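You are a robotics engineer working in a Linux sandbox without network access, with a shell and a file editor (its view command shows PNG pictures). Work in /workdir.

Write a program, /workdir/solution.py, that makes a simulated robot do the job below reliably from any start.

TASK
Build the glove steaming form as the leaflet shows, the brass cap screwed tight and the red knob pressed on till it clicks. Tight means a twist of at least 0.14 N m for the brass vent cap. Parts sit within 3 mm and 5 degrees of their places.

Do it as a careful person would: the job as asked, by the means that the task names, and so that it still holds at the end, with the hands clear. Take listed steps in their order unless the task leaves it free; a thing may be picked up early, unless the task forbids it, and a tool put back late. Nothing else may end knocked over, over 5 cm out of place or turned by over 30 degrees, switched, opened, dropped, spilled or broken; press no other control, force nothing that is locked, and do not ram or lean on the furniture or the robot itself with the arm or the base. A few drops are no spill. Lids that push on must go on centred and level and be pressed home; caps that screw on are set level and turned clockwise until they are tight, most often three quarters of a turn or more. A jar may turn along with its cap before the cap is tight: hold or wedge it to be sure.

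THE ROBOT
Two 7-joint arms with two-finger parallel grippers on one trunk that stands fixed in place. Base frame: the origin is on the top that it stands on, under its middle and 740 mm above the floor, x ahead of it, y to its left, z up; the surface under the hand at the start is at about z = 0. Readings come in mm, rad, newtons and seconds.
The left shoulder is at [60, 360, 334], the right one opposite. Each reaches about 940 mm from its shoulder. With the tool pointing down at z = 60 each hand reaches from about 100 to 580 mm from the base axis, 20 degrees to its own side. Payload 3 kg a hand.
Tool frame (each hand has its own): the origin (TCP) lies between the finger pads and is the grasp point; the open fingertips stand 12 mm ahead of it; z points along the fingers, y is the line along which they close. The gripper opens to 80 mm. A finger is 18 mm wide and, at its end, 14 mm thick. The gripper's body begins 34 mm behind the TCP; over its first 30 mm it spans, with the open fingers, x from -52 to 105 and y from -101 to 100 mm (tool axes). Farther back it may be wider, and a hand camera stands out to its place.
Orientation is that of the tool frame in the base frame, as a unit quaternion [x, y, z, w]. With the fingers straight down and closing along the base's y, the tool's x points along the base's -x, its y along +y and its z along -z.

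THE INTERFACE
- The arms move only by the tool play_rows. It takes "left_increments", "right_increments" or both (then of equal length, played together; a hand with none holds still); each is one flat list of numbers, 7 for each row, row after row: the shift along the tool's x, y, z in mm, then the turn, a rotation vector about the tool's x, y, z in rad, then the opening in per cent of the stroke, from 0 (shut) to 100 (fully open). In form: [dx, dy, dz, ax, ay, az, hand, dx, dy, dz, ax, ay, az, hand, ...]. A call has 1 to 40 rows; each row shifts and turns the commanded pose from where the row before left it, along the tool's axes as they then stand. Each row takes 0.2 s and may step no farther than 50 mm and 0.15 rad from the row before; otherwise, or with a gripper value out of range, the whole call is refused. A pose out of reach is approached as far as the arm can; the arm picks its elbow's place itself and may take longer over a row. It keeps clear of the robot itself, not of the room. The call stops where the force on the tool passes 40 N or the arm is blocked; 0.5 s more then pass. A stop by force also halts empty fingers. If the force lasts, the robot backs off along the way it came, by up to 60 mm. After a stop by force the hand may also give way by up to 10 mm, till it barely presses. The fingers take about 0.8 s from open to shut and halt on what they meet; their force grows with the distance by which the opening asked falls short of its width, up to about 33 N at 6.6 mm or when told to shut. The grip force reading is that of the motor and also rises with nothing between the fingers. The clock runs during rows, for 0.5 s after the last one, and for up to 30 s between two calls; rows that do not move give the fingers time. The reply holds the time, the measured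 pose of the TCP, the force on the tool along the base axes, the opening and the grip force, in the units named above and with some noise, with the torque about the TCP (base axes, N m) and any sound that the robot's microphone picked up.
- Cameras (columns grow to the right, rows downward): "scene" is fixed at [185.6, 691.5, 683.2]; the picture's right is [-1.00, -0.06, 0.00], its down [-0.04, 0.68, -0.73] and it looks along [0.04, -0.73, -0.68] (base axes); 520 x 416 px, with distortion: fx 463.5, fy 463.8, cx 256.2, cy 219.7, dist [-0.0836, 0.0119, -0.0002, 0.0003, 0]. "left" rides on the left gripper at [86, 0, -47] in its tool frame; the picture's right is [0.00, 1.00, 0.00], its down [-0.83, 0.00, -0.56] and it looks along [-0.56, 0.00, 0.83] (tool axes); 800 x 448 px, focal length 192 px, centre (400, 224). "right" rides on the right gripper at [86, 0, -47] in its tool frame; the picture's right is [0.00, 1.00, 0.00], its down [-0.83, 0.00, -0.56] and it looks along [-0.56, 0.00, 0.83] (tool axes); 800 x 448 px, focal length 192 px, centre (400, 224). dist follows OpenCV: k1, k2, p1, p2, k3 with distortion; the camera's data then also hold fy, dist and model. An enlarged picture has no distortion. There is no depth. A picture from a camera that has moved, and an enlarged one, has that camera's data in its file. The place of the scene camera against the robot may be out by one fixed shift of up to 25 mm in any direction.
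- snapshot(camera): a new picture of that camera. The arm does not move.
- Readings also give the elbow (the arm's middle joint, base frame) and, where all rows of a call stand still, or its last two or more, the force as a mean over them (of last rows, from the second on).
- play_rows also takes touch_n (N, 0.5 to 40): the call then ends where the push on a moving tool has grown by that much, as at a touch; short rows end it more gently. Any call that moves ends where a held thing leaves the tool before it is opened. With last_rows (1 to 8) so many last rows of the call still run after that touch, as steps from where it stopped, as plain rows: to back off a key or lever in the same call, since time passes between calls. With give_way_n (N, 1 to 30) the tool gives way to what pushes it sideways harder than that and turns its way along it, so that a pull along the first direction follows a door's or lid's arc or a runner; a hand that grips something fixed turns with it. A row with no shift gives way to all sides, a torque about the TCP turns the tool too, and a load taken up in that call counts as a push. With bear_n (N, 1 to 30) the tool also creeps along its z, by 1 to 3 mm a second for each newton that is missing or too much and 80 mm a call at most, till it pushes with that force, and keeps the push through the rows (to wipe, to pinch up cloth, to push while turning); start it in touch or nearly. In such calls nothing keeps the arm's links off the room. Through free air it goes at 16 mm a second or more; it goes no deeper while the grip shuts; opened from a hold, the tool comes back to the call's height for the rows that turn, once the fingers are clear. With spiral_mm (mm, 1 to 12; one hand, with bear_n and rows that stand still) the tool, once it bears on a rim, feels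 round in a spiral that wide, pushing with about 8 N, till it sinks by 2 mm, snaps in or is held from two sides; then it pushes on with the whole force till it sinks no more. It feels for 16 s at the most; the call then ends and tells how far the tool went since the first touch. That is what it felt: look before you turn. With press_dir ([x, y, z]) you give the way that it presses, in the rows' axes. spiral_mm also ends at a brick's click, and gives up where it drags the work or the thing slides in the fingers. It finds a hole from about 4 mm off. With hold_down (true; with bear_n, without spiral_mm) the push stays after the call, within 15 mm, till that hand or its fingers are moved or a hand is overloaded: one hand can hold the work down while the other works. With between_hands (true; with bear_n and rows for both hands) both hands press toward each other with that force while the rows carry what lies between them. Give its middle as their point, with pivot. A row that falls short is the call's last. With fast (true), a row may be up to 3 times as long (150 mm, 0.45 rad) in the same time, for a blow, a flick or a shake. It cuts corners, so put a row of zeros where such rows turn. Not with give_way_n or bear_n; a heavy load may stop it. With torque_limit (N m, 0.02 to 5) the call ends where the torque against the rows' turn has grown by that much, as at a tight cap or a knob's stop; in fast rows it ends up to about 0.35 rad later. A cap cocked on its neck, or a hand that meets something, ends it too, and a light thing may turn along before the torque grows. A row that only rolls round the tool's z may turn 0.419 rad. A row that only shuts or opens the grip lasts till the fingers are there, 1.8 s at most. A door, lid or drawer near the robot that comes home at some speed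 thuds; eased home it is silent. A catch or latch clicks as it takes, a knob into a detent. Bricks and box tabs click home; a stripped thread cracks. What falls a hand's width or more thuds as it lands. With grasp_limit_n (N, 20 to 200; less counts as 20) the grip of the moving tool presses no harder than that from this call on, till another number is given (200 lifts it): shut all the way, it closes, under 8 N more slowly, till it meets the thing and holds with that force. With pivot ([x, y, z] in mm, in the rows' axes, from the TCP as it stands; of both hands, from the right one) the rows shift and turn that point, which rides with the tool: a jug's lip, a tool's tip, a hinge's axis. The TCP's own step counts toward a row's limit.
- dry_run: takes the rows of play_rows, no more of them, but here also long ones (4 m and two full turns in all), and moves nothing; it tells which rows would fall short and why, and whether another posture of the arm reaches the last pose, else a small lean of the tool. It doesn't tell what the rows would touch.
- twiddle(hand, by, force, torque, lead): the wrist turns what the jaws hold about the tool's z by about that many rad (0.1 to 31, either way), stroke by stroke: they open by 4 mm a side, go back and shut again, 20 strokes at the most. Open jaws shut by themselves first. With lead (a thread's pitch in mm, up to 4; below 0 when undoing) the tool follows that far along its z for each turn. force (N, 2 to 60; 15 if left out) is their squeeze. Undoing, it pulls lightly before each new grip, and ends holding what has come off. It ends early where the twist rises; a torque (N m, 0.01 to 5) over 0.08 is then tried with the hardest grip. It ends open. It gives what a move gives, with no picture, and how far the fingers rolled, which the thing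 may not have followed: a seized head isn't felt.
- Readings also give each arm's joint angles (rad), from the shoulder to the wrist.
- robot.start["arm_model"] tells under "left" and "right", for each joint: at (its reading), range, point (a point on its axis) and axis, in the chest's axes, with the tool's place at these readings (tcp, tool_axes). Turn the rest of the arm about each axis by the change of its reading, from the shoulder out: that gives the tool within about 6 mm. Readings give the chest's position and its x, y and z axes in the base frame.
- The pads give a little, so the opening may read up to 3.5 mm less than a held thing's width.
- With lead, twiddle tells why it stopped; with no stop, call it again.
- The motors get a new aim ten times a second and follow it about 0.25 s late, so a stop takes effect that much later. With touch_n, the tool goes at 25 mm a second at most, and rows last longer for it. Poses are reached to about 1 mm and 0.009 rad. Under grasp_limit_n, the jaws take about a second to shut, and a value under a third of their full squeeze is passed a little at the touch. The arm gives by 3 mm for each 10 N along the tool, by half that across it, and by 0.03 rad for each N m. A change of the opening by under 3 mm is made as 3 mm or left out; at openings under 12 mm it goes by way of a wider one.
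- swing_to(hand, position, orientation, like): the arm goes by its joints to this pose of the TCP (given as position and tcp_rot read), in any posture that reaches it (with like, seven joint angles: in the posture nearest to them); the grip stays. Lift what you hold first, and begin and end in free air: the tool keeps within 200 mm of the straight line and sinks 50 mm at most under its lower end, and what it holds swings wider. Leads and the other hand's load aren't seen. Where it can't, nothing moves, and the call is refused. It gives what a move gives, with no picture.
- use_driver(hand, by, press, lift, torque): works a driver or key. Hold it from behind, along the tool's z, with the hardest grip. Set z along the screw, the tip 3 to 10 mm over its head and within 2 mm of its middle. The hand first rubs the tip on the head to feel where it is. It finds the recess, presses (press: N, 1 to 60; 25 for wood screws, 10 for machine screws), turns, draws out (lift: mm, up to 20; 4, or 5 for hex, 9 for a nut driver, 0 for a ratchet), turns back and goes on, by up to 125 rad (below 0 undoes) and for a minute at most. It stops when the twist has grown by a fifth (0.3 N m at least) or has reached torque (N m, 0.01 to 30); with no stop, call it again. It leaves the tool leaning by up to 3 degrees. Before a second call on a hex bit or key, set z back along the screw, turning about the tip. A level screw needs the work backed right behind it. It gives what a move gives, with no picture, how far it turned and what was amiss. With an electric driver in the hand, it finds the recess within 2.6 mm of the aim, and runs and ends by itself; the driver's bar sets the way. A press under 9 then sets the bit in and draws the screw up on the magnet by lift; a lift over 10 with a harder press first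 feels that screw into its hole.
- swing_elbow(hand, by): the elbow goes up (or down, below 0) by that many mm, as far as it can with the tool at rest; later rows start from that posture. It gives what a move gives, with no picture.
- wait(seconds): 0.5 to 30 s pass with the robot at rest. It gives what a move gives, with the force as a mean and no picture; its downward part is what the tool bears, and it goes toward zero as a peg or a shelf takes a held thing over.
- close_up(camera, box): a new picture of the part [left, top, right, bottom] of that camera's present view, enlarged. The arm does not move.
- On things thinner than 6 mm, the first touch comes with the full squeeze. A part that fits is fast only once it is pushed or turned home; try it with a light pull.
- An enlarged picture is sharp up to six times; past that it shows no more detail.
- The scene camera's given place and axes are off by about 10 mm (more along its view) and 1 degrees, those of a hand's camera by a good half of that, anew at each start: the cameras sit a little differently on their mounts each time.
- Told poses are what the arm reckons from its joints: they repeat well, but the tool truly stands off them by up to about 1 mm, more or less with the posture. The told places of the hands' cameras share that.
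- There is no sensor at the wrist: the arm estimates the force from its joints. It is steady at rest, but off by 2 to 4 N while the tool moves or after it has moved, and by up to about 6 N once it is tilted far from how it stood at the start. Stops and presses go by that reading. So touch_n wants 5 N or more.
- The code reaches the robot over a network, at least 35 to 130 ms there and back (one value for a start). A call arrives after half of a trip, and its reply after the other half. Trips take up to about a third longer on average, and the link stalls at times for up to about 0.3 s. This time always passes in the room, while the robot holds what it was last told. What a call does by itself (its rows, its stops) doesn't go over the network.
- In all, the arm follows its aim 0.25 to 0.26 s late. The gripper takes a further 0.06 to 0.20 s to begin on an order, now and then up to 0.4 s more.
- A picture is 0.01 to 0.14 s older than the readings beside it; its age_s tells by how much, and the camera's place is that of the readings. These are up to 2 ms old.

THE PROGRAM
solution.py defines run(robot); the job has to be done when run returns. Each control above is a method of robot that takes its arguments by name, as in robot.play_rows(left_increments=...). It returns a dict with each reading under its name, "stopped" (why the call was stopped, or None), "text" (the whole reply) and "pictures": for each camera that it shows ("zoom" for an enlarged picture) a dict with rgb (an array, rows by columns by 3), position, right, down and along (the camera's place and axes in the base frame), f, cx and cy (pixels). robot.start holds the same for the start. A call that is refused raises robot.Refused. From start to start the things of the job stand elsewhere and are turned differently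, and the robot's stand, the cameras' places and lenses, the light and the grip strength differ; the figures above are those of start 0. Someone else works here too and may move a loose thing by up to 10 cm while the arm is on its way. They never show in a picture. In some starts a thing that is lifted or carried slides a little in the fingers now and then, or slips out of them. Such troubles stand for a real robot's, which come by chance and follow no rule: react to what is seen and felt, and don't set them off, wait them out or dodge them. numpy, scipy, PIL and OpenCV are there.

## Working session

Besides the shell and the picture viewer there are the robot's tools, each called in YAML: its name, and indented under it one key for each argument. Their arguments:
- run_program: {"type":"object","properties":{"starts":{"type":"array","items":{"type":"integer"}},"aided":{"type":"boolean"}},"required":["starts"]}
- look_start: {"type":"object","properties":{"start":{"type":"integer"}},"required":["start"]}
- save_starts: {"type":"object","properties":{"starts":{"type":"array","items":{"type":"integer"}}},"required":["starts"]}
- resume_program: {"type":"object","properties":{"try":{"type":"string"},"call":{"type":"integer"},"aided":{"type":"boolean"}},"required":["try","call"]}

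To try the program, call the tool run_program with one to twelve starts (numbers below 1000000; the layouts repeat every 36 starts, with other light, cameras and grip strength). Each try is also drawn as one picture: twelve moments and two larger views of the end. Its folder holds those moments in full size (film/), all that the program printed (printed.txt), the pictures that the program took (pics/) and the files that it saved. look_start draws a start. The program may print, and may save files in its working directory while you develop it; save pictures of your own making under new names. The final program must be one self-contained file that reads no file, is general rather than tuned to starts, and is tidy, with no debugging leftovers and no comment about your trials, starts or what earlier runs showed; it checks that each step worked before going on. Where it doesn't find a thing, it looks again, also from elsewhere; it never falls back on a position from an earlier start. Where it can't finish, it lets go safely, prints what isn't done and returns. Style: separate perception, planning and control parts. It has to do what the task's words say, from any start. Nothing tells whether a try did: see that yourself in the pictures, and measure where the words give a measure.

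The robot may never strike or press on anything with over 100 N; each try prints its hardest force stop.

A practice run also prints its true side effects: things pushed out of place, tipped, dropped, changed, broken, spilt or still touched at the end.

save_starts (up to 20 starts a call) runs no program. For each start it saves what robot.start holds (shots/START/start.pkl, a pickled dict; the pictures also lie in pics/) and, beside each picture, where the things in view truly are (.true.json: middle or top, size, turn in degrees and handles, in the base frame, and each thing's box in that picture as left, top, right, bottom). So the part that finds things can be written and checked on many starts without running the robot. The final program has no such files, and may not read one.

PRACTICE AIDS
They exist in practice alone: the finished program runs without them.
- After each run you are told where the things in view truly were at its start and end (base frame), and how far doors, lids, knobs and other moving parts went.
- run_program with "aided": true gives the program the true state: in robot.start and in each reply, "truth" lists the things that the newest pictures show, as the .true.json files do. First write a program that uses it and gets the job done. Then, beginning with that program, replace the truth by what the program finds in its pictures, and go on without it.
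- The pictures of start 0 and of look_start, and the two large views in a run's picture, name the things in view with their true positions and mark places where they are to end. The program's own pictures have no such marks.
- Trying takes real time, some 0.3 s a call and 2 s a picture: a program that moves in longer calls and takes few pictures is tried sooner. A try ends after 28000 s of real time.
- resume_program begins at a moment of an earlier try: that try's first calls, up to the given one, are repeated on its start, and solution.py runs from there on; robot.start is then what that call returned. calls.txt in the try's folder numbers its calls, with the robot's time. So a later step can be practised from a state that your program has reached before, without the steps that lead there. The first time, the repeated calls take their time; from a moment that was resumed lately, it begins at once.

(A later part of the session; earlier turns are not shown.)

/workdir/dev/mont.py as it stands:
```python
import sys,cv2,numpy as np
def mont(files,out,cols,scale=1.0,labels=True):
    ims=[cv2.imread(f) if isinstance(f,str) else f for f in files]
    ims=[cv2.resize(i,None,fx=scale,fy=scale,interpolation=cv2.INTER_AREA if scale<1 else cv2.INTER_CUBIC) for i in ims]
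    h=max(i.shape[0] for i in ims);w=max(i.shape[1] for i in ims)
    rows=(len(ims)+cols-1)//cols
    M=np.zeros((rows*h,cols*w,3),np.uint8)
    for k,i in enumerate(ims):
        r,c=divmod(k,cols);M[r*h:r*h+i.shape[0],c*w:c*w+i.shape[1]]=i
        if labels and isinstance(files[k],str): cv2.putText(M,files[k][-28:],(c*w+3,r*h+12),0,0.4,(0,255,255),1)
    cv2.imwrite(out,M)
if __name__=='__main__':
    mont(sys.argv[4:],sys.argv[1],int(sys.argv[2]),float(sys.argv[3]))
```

View /workdir/dev/m.png

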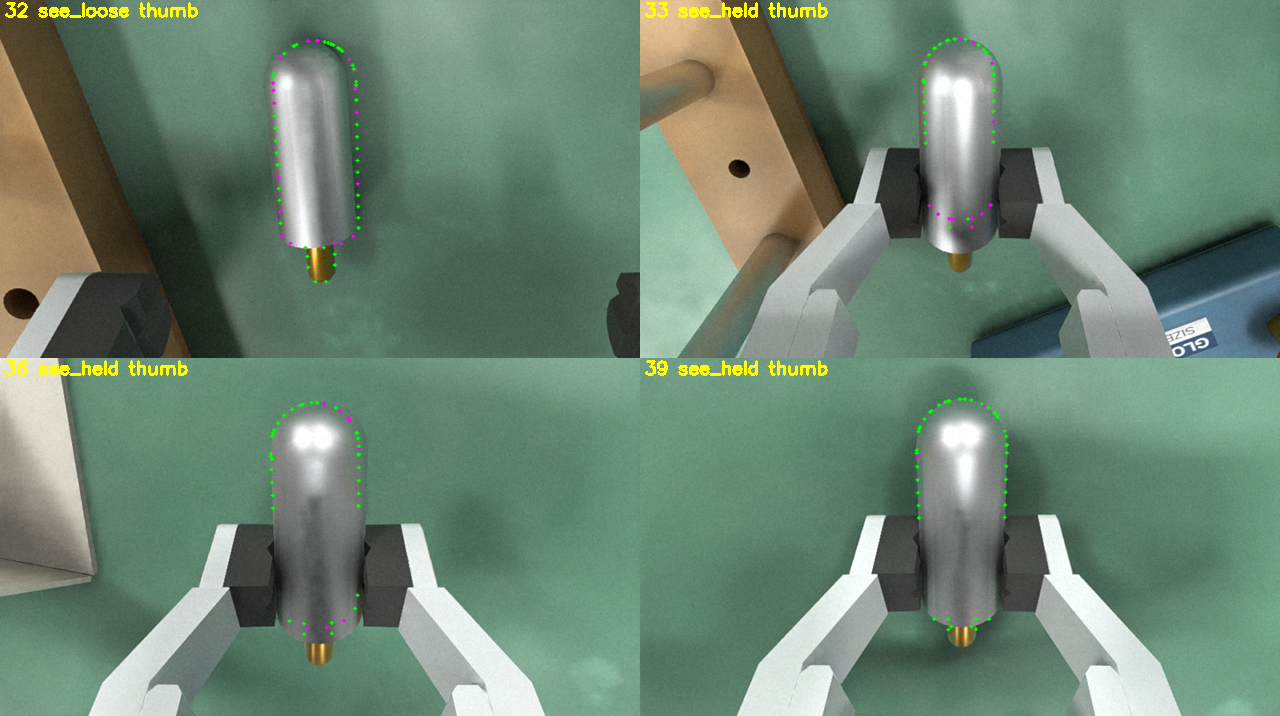

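```bash
cd /workdir; grep -H " OFF " runs/0[34]*/log.txt | sed 's/runs.//;s/.log.txt://' | cut -c1-150; echo; grep -c REF runs/04[789]*/log.txt | awk -F: '{s+=$2} END{print s, NR}'; grep -h "REF" runs/04[789]*/log.txt | sed 's/.*\] //' | sort | uniq -c; cat src/f_kinematics.py | sed -n 1,109p
```

```text
033_start58  OFF l [ 0.54 -0.    0.35  1.82  2.24 -0.46  2.  ] [ 0.24  0.    0.65  1.81  2.26 -0.47  1.98]
042_start53  OFF r [ 1.39 -1.35  0.48  2.54 -0.95  2.51 -2.26] [ 1.67 -1.2   0.41  2.48 -0.91  2.73 -2.01]
044_start51  OFF r [ 0.68  0.09 -0.48  2.95 -0.28  1.06 -0.09] [ 0.32  0.06 -0.18  2.93 -0.29  1.07 -0.07]
044_start51  OFF r [-0.25  0.09  0.17  2.93  0.16  1.08  0.04] [-1.78  0.87  1.25  2.88 -0.74  1.35  0.8 ]
044_start53  OFF l [ 0.66  1.12  0.8   1.32  0.04  1.42 -2.12] [ 0.53  1.23  1.03  1.33 -0.23  1.45 -1.91]
044_start53  OFF l [ 0.66  1.12  0.8   1.32  0.04  1.42 -2.12] [ 0.53  1.23  1.03  1.33 -0.23  1.45 -1.91]
044_start53  OFF l [ 0.66  1.12  0.8   1.32  0.04  1.42 -2.12] [ 0.53  1.23  1.03  1.33 -0.23  1.45 -1.91]
044_start53  OFF l [ 0.66  1.12  0.8   1.32  0.04  1.42 -2.12] [ 0.53  1.23  1.03  1.33 -0.23  1.45 -1.91]
044_start53  OFF l [ 0.66  1.12  0.8   1.32  0.04  1.42 -2.12] [ 0.53  1.23  1.03  1.33 -0.23  1.45 -1.91]
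044_start53  OFF l [ 0.66  1.12  0.8   1.32  0.04  1.42 -2.12] [ 0.53  1.23  1.03  1.33 -0.23  1.45 -1.91]
044_start53  OFF l [ 0.66  1.12  0.8   1.32  0.04  1.42 -2.12] [ 0.53  1.23  1.03  1.33 -0.23  1.45 -1.91]
044_start53  OFF l [ 0.66  1.12  0.8   1.32  0.04  1.42 -2.12] [ 0.53  1.23  1.03  1.33 -0.23  1.45 -1.91]
044_start53  OFF l [ 0.66  1.12  0.8   1.32  0.04  1.42 -2.12] [ 0.53  1.23  1.03  1.33 -0.23  1.45 -1.91]
044_start53  OFF l [ 0.66  1.12  0.8   1.32  0.04  1.42 -2.12] [ 0.53  1.23  1.03  1.33 -0.23  1.45 -1.91]
044_start53  OFF l [ 0.66  1.12  0.8   1.32  0.04  1.42 -2.12] [ 0.53  1.23  1.03  1.33 -0.23  1.45 -1.91]
044_start53  OFF l [ 0.66  1.12  0.8   1.32  0.04  1.42 -2.12] [ 0.53  1.23  1.03  1.33 -0.23  1.45 -1.91]
044_start53  OFF l [ 0.66  1.12  0.8   1.32  0.04  1.42 -2.12] [ 0.53  1.23  1.03  1.33 -0.23  1.45 -1.91]
044_start53  OFF l [ 0.66  1.12  0.8   1.32  0.04  1.42 -2.12] [ 0.53  1.23  1.03  1.33 -0.23  1.45 -1.91]
044_start53  OFF l [ 0.66  1.12  0.8   1.32  0.04  1.43 -2.12] [ 0.53  1.23  1.03  1.33 -0.23  1.45 -1.91]
044_start53  OFF l [ 0.66  1.12  0.8   1.32  0.04  1.43 -2.12] [ 0.53  1.23  1.03  1.33 -0.23  1.45 -1.91]
044_start53  OFF l [ 0.66  1.12  0.8   1.32  0.04  1.42 -2.12] [ 0.53  1.23  1.03  1.33 -0.23  1.45 -1.91]
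044_start53  OFF l [ 0.66  1.12  0.8   1.32  0.04  1.42 -2.12] [ 0.53  1.23  1.03  1.33 -0.23  1.45 -1.91]
044_start53  OFF l [ 0.66  1.12  0.8   1.32  0.04  1.42 -2.12] [ 0.53  1.23  1.03  1.33 -0.23  1.45 -1.91]
044_start53  OFF l [ 0.66  1.12  0.8   1.32  0.04  1.42 -2.12] [ 0.53  1.23  1.03  1.33 -0.23  1.45 -1.91]
044_start53  OFF l [ 0.66  1.12  0.8   1.32  0.04  1.42 -2.12] [ 0.53  1.23  1.03  1.33 -0.23  1.45 -1.91]
044_start53  OFF l [ 0.66  1.12  0.8   1.32  0.04  1.42 -2.12] [ 0.53  1.23  1.03  1.33 -0.23  1.45 -1.91]
044_start53  OFF l [ 0.66  1.12  0.8   1.32  0.04  1.42 -2.12] [ 0.53  1.23  1.03  1.33 -0.23  1.45 -1.91]
044_start53  OFF l [ 0.66  1.12  0.8   1.32  0.04  1.42 -2.12] [ 0.53  1.23  1.03  1.33 -0.23  1.45 -1.91]
044_start53  OFF l [ 0.66  1.12  0.8   1.32  0.04  1.42 -2.12] [ 0.53  1.23  1.03  1.33 -0.23  1.45 -1.91]
044_start53  OFF l [ 0.66  1.12  0.8   1.32  0.04  1.42 -2.12] [ 0.53  1.23  1.03  1.33 -0.23  1.45 -1.91]
044_start53  OFF l [ 0.66  1.12  0.8   1.32  0.04  1.42 -2.12] [ 0.53  1.23  1.03  1.33 -0.23  1.45 -1.91]
044_start53  OFF l [ 0.66  1.12  0.8   1.32  0.04  1.42 -2.12] [ 0.53  1.23  1.03  1.33 -0.23  1.45 -1.91]
044_start53  OFF l [ 0.66  1.12  0.8   1.32  0.04  1.42 -2.12] [ 0.53  1.23  1.03  1.33 -0.23  1.45 -1.91]
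044_start53  OFF l [ 0.66  1.12  0.8   1.32  0.04  1.42 -2.12] [ 0.53  1.23  1.03  1.33 -0.23  1.45 -1.91]
044_start53  OFF l [ 0.66  1.12  0.8   1.32  0.04  1.42 -2.12] [ 0.53  1.23  1.03  1.33 -0.23  1.45 -1.91]
044_start53  OFF l [ 0.66  1.12  0.8   1.32  0.04  1.42 -2.12] [ 0.53  1.23  1.03  1.33 -0.23  1.45 -1.91]
044_start53  OFF l [ 0.66  1.12  0.8   1.32  0.04  1.42 -2.12] [ 0.53  1.23  1.03  1.33 -0.23  1.45 -1.91]
044_start53  OFF l [ 0.66  1.12  0.8   1.32  0.04  1.42 -2.12] [ 0.53  1.23  1.03  1.33 -0.23  1.45 -1.91]
044_start53  OFF l [ 0.66  1.12  0.8   1.32  0.04  1.42 -2.12] [ 0.53  1.23  1.03  1.33 -0.23  1.45 -1.91]
044_start53  OFF l [ 0.66  1.12  0.8   1.32  0.04  1.42 -2.12] [ 0.53  1.23  1.03  1.33 -0.23  1.45 -1.91]
044_start53  OFF l [ 0.66  1.12  0.8   1.32  0.04  1.42 -2.12] [ 0.53  1.23  1.03  1.33 -0.23  1.45 -1.91]
044_start53  OFF l [ 0.66  1.12  0.8   1.32  0.04  1.42 -2.12] [ 0.53  1.23  1.03  1.33 -0.23  1.45 -1.91]
044_start53  OFF l [ 0.66  1.12  0.8   1.32  0.04  1.42 -2.12] [ 0.53  1.23  1.03  1.33 -0.23  1.45 -1.91]
044_start53  OFF l [ 0.66  1.12  0.8   1.32  0.04  1.42 -2.12] [ 0.53  1.23  1.03  1.33 -0.23  1.45 -1.91]
044_start53  OFF l [ 0.66  1.12  0.8   1.32  0.04  1.42 -2.12] [ 0.53  1.23  1.03  1.33 -0.23  1.45 -1.91]
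044_start53  OFF l [ 0.66  1.12  0.8   1.32  0.04  1.42 -2.12] [ 0.53  1.23  1.03  1.33 -0.23  1.45 -1.91]
044_start53  OFF l [ 0.66  1.12  0.8   1.32  0.04  1.42 -2.12] [ 0.53  1.23  1.03  1.33 -0.23  1.45 -1.91]
044_start53  OFF l [ 0.66  1.12  0.8   1.32  0.04  1.42 -2.12] [ 0.53  1.23  1.03  1.33 -0.23  1.45 -1.91]
044_start53  OFF l [ 0.66  1.12  0.8   1.32  0.04  1.42 -2.12] [ 0.53  1.23  1.03  1.33 -0.23  1.45 -1.91]
044_start53  OFF l [ 0.66  1.12  0.8   1.32  0.04  1.43 -2.12] [ 0.53  1.23  1.03  1.33 -0.23  1.45 -1.91]
044_start53  OFF l [ 0.66  1.12  0.8   1.32  0.04  1.43 -2.12] [ 0.53  1.23  1.03  1.33 -0.23  1.45 -1.91]
044_start53  OFF l [ 0.66  1.12  0.8   1.32  0.04  1.42 -2.12] [ 0.53  1.23  1.03  1.33 -0.23  1.45 -1.91]
044_start53  OFF l [ 0.66  1.12  0.8   1.32  0.04  1.42 -2.12] [ 0.53  1.23  1.03  1.33 -0.23  1.45 -1.91]
044_start53  OFF l [ 0.66  1.12  0.8   1.32  0.04  1.42 -2.12] [ 0.53  1.23  1.03  1.33 -0.23  1.45 -1.91]
044_start53  OFF l [ 0.66  1.12  0.8   1.32  0.04  1.42 -2.12] [ 0.53  1.23  1.03  1.33 -0.23  1.45 -1.91]
044_start53  OFF l [ 0.66  1.12  0.8   1.32  0.04  1.42 -2.12] [ 0.53  1.23  1.03  1.33 -0.23  1.45 -1.91]
044_start53  OFF l [ 0.66  1.12  0.8   1.32  0.04  1.42 -2.12] [ 0.53  1.23  1.03  1.33 -0.23  1.45 -1.91]
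044_start53  OFF l [ 0.66  1.12  0.8   1.32  0.04  1.42 -2.12] [ 0.53  1.23  1.03  1.33 -0.23  1.45 -1.91]
044_start53  OFF l [ 0.66  1.12  0.8   1.32  0.04  1.42 -2.12] [ 0.53  1.23  1.03  1.33 -0.23  1.45 -1.91]
044_start53  OFF l [ 0.66  1.12  0.8   1.32  0.04  1.42 -2.12] [ 0.53  1.23  1.03  1.33 -0.23  1.45 -1.91]
044_start53  OFF l [ 0.66  1.12  0.8   1.32  0.04  1.42 -2.12] [ 0.53  1.23  1.03  1.33 -0.23  1.45 -1.91]
044_start53  OFF l [ 0.66  1.12  0.8   1.32  0.04  1.42 -2.12] [ 0.53  1.23  1.03  1.33 -0.23  1.45 -1.91]
044_start53  OFF l [ 0.66  1.12  0.8   1.32  0.04  1.42 -2.12] [ 0.53  1.23  1.03  1.33 -0.23  1.45 -1.91]
044_start87  OFF l [ 0.58  1.3   0.97  1.42 -0.07  0.68  1.57] [0.66 1.18 0.81 1.41 0.29 0.72 1.31]
044_start87  OFF l [ 0.58  1.29  0.97  1.42 -0.07  0.69  1.57] [0.66 1.18 0.81 1.41 0.29 0.72 1.31]
044_start87  OFF r [ 0.67  0.09 -0.47  2.95 -0.28  1.06 -0.09] [ 0.34  0.06 -0.2   2.93 -0.29  1.07 -0.07]
047_start151  OFF r [ 0.6   0.    0.37  2.32  0.03  0.81 -2.02] [ 0.33  0.    0.63  2.32  0.03  0.81 -2.02]
047_start159  OFF r [ 0.68  0.09 -0.49  2.95 -0.28  1.05 -0.09] [ 0.34  0.06 -0.2   2.93 -0.28  1.07 -0.07]
047_start161  OFF l [ 0.55  1.26  1.02  1.32 -0.19  1.44 -1.99] [ 0.43  1.2   1.03  1.58 -0.14  1.01 -1.83]
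049_start165  OFF l [-1.64  1.04  2.12  2.35 -2.78  0.59 -0.9 ] [ 1.35 -0.85 -0.94  2.33 -2.85  0.52 -0.63]
049_start166  OFF l [ 0.54 -0.    0.35  1.82  2.24 -0.46  2.  ] [ 0.24  0.    0.65  1.82  2.24 -0.47  1.99]
049_start167  OFF r [ 0.97  0.08 -0.09  2.94  0.34  1.08  0.04] [0.7  0.05 0.13 2.92 0.31 1.1  0.03]
049_start167  OFF r [-0.8   1.04  2.25  2.65 -0.09  2.15  0.79] [0.07 0.27 1.41 2.65 0.01 2.16 0.2 ]
049_start167  OFF r [ 0.11 -0.01  0.06  2.52 -1.18  0.26 -2.07] [ 0.47 -0.01 -0.3   2.52 -1.18  0.26 -2.07]
049_start168  OFF l [ 0.91 -0.02 -0.07  2.4  -0.    0.77 -0.72] [ 0.66 -0.03  0.18  2.4   0.01  0.77 -0.73]

66 28
     66 it found no way there; nothing moved

# =============================================================================
# Planning: kinematics
# =============================================================================

# Spheres (link, x, y, z, radius) that cover an arm stretched straight up, from its shoulder.
ARM_SPHERES = np.array(
    [(1, 0, y, 0, 60) for y in (-75, -25, 25, 75)]
    + [(2, 0, -30, 70, 60), (2, 0, 30, 70, 60), (2, 0, 0, 125, 62), (2, 0, 0, 175, 60)]
    + [(3, 0, 0, 220, 60), (3, 30, 0, 265, 64)] + [(3, 82, y, 316, 58) for y in (-55, 0, 55)]
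    + [(4, 25, 0, 370, 66), (4, 0, 0, 420, 60)]
    + [(5, 0, 0, 475, 60)] + [(5, 0, y, z, r) for s in (-1, 1) for y, z, r in
                              ((s * 35, 525, 50), (s * 70, 580, 42), (s * 82, 635, 42), (s * 72, 700, 56))]
    + [(6, 0, 0, 700, 58), (6, -45, 0, 690, 56), (6, -88, 0, 662, 48), (6, -88, 0, 700, 48),
       (6, -88, 0, 738, 48), (7, -88, 0, 775, 48)], float)


class Kinematics:
    """Forward and inverse kinematics of one arm, built from the robot's own arm model."""

    def __init__(self, start, hand):
        model = start["arm_model"][hand]
        chest = pose(start["chest position"], np.transpose(start["chest axes"]))
        self.limits = np.array(model["range"])
        self.points, self.axes = carry(chest, model["point"]), unit(model["axis"]) @ chest[:3, :3].T
        self.tool = chest @ pose(model["tcp"], Rotation.from_matrix(np.transpose(model["tool_axes"])).as_matrix())
        links = self.links(-np.array(model["at"]))
        self.points = np.array([carry(f, p) for f, p in zip(links, self.points)])
        self.axes = np.array([f[:3, :3] @ a for f, a in zip(links, self.axes)])
        self.tool = links[6] @ self.tool
        self.shoulder, self.wrist = self.points[1], self.points[5]
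        self.side = np.sign(self.shoulder[1])
        self.refused = []           # tool poses that the robot would not take this arm to

    def joint(self, index, angle):
        rotation = turn(self.axes[index], angle)
        return pose(self.points[index] - rotation @ self.points[index], rotation)

    def links(self, joints):
        """How each of the seven links has moved from the stretched posture."""
        frames = [self.joint(0, joints[..., 0])]
        for index in range(1, 7):
            frames.append(frames[-1] @ self.joint(index, joints[..., index]))
        return np.stack(frames, -3)

    def forward(self, joints):
        return self.links(np.asarray(joints, float))[..., 6, :, :] @ self.tool

    def spheres(self, links):
        """Centres of the arm's spheres for the link poses."""
        frames = links[..., ARM_SPHERES[:, 0].astype(int) - 1, :3, :]
        centres = np.c_[ARM_SPHERES[:, 1:4] + self.shoulder, np.ones(len(ARM_SPHERES))]
        return (frames @ centres[..., None])[..., 0]

    def slack(self, joints):
        """Distance of the nearest joint from its end."""
        return np.minimum(joints - self.limits[:, 0], self.limits[:, 1] - joints).min(-1)

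    def postures(self, targets, count=44):
        """All postures for each tool pose, over a range of the last joint; NaN where there is none."""
        last = np.linspace(*self.limits[6], count + 2)[1:-1]
        moved = (targets @ inverse(self.tool))[:, None] @ self.joint(6, -last)
        reach = np.linalg.norm(carry(moved, self.wrist) - self.shoulder, axis=-1)
        upper, fore = self.shoulder - self.points[3], self.wrist - self.points[3]
        a, b = np.linalg.norm(upper), np.linalg.norm(fore)
        with np.errstate(invalid="ignore"):
            elbow = self._angle(3, fore, upper) % (2 * np.pi) - np.arccos((a * a + b * b - reach ** 2) / (2 * a * b))
            before = carry(self.joint(3, -elbow), self.shoulder) - self.wrist
            after = carry(inverse(moved), self.shoulder) - self.wrist
            found = []
            for sign in (1, -1):
                roll, bend = self._two_turns(4, 5, after, before, sign)
                outer = turn(self.axes[3], elbow) @ turn(self.axes[4], roll) @ turn(self.axes[5], bend)
                inner = moved[..., :3, :3] @ np.swapaxes(outer, -1, -2)
                for lean in (1, -1):
                    first, second = self._two_turns(0, 1, self.axes[2], inner @ self.axes[2], lean)
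                    rest = np.swapaxes(turn(self.axes[0], first) @ turn(self.axes[1], second), -1, -2) @ inner
                    third = self._angle(2, self.axes[1], rest @ self.axes[1])
                    found.append(np.stack([first, second, third, elbow, roll, bend, last + 0 * elbow], -1))
        return np.concatenate(found, 1)

    def _angle(self, index, start, end):
        """The turn of a joint that takes one direction to another."""
        axis = self.axes[index]
        return np.arctan2(np.cross(start, end) @ axis, np.sum(start * end, -1) - (start @ axis) * (end @ axis))

    def _two_turns(self, outer, inner, start, end, sign):
        """The turns of two joints with square, crossing axes that take one vector to another."""
        u, v = end @ self.axes[outer], start @ self.axes[inner] + 0 * end[..., 0]
        w = sign * np.sqrt(np.sum(end * end, -1) - u * u - v * v)
        middle = np.stack([u, v, w], -1) @ [self.axes[outer], self.axes[inner], np.cross(self.axes[outer], self.axes[inner])]
        return self._angle(outer, middle, end), self._angle(inner, start + 0 * end, middle)

    def follow(self, joints, targets, rounds=6):
        """The postures that reach the tool poses with the least joint motion; NaN where they do not."""
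        joints = np.array(joints, float)
        for _ in range(rounds):
            links = self.links(joints)
            tool = links[:, 6] @ self.tool
            error = np.c_[(targets[:, :3, 3] - tool[:, :3, 3]) / 300,
                          0.5 * np.cross(tool[:, :3, :3], targets[:, :3, :3], axis=1).sum(2)]
            axes = np.einsum("njab,jb->nja", links[..., :3, :3], self.axes)
            points = np.einsum("njab,jb->nja", links[..., :3, :3], self.points) + links[..., :3, 3]
            jacobian = np.concatenate([np.cross(axes, tool[:, None, :3, 3] - points) / 300, axes], 2)
            square = np.swapaxes(jacobian, 1, 2) @ jacobian + 2e-4 * np.eye(6)
            joints += np.clip(jacobian @ np.linalg.solve(square, error[..., None]), -0.4, 0.4)[..., 0]
        joints[~(np.linalg.norm(error, axis=1) < 3e-3)] = np.nan
        return joints
```

```bash
cd /workdir; ls runs/049_start176/film; grep -n -i "twiddle" runs/049_start176/calls.txt | head -40 | cut -c1-140 | sed -n 1,8p; python - <<'E'
import sys;sys.path.insert(0,'/workdir/dev')
import cv2,glob
from mont import mont
fs=sorted(glob.glob('/workdir/runs/049_start176/film/*.png'))[3:9]
mont([cv2.imread(f) for f in fs],'/workdir/dev/m.png',3,1.0)
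E
```

```text
00_0s.png
01_25s.png
02_56s.png
03_80s.png
04_124s.png
05_188s.png
06_243s.png
07_326s.png
08_435s.png
09_536s.png
10_627s.png
11_755s.png
70:70 98.8 s twiddle
72:72 115.8 s twiddle
74:74 123.5 s twiddle
76:76 132.6 s twiddle
78:78 155.8 s twiddle
85:85 170.4 s twiddle
87:87 187.8 s twiddle
89:89 195.5 s twiddle
```

View /workdir/dev/m.png

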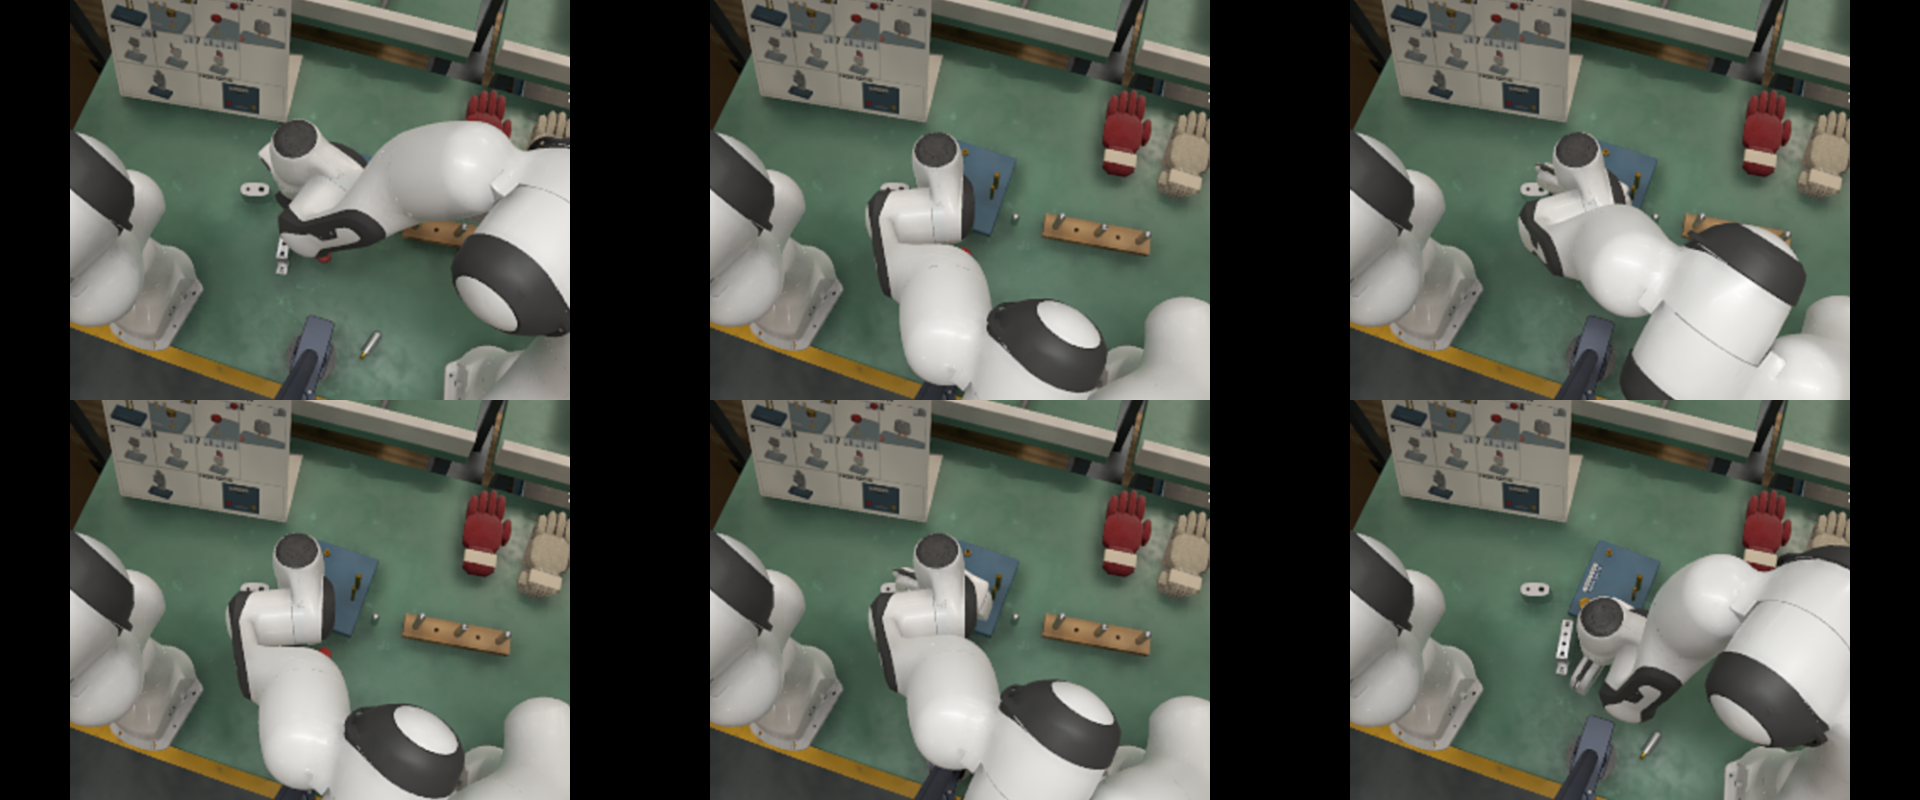

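```bash
cd /workdir; ls; wc -l src/*.py
```

```text
dev
pics
runs
shots
solution.py
src
start0
    92 src/a_geometry.py
   123 src/b_shapes.py
   199 src/c_parts.py
   325 src/d_vision.py
   312 src/e_world.py
   109 src/f_kinematics.py
   237 src/g_room.py
   533 src/h_grasps.py
   191 src/i_control.py
   426 src/j_job.py
  2547 total
```

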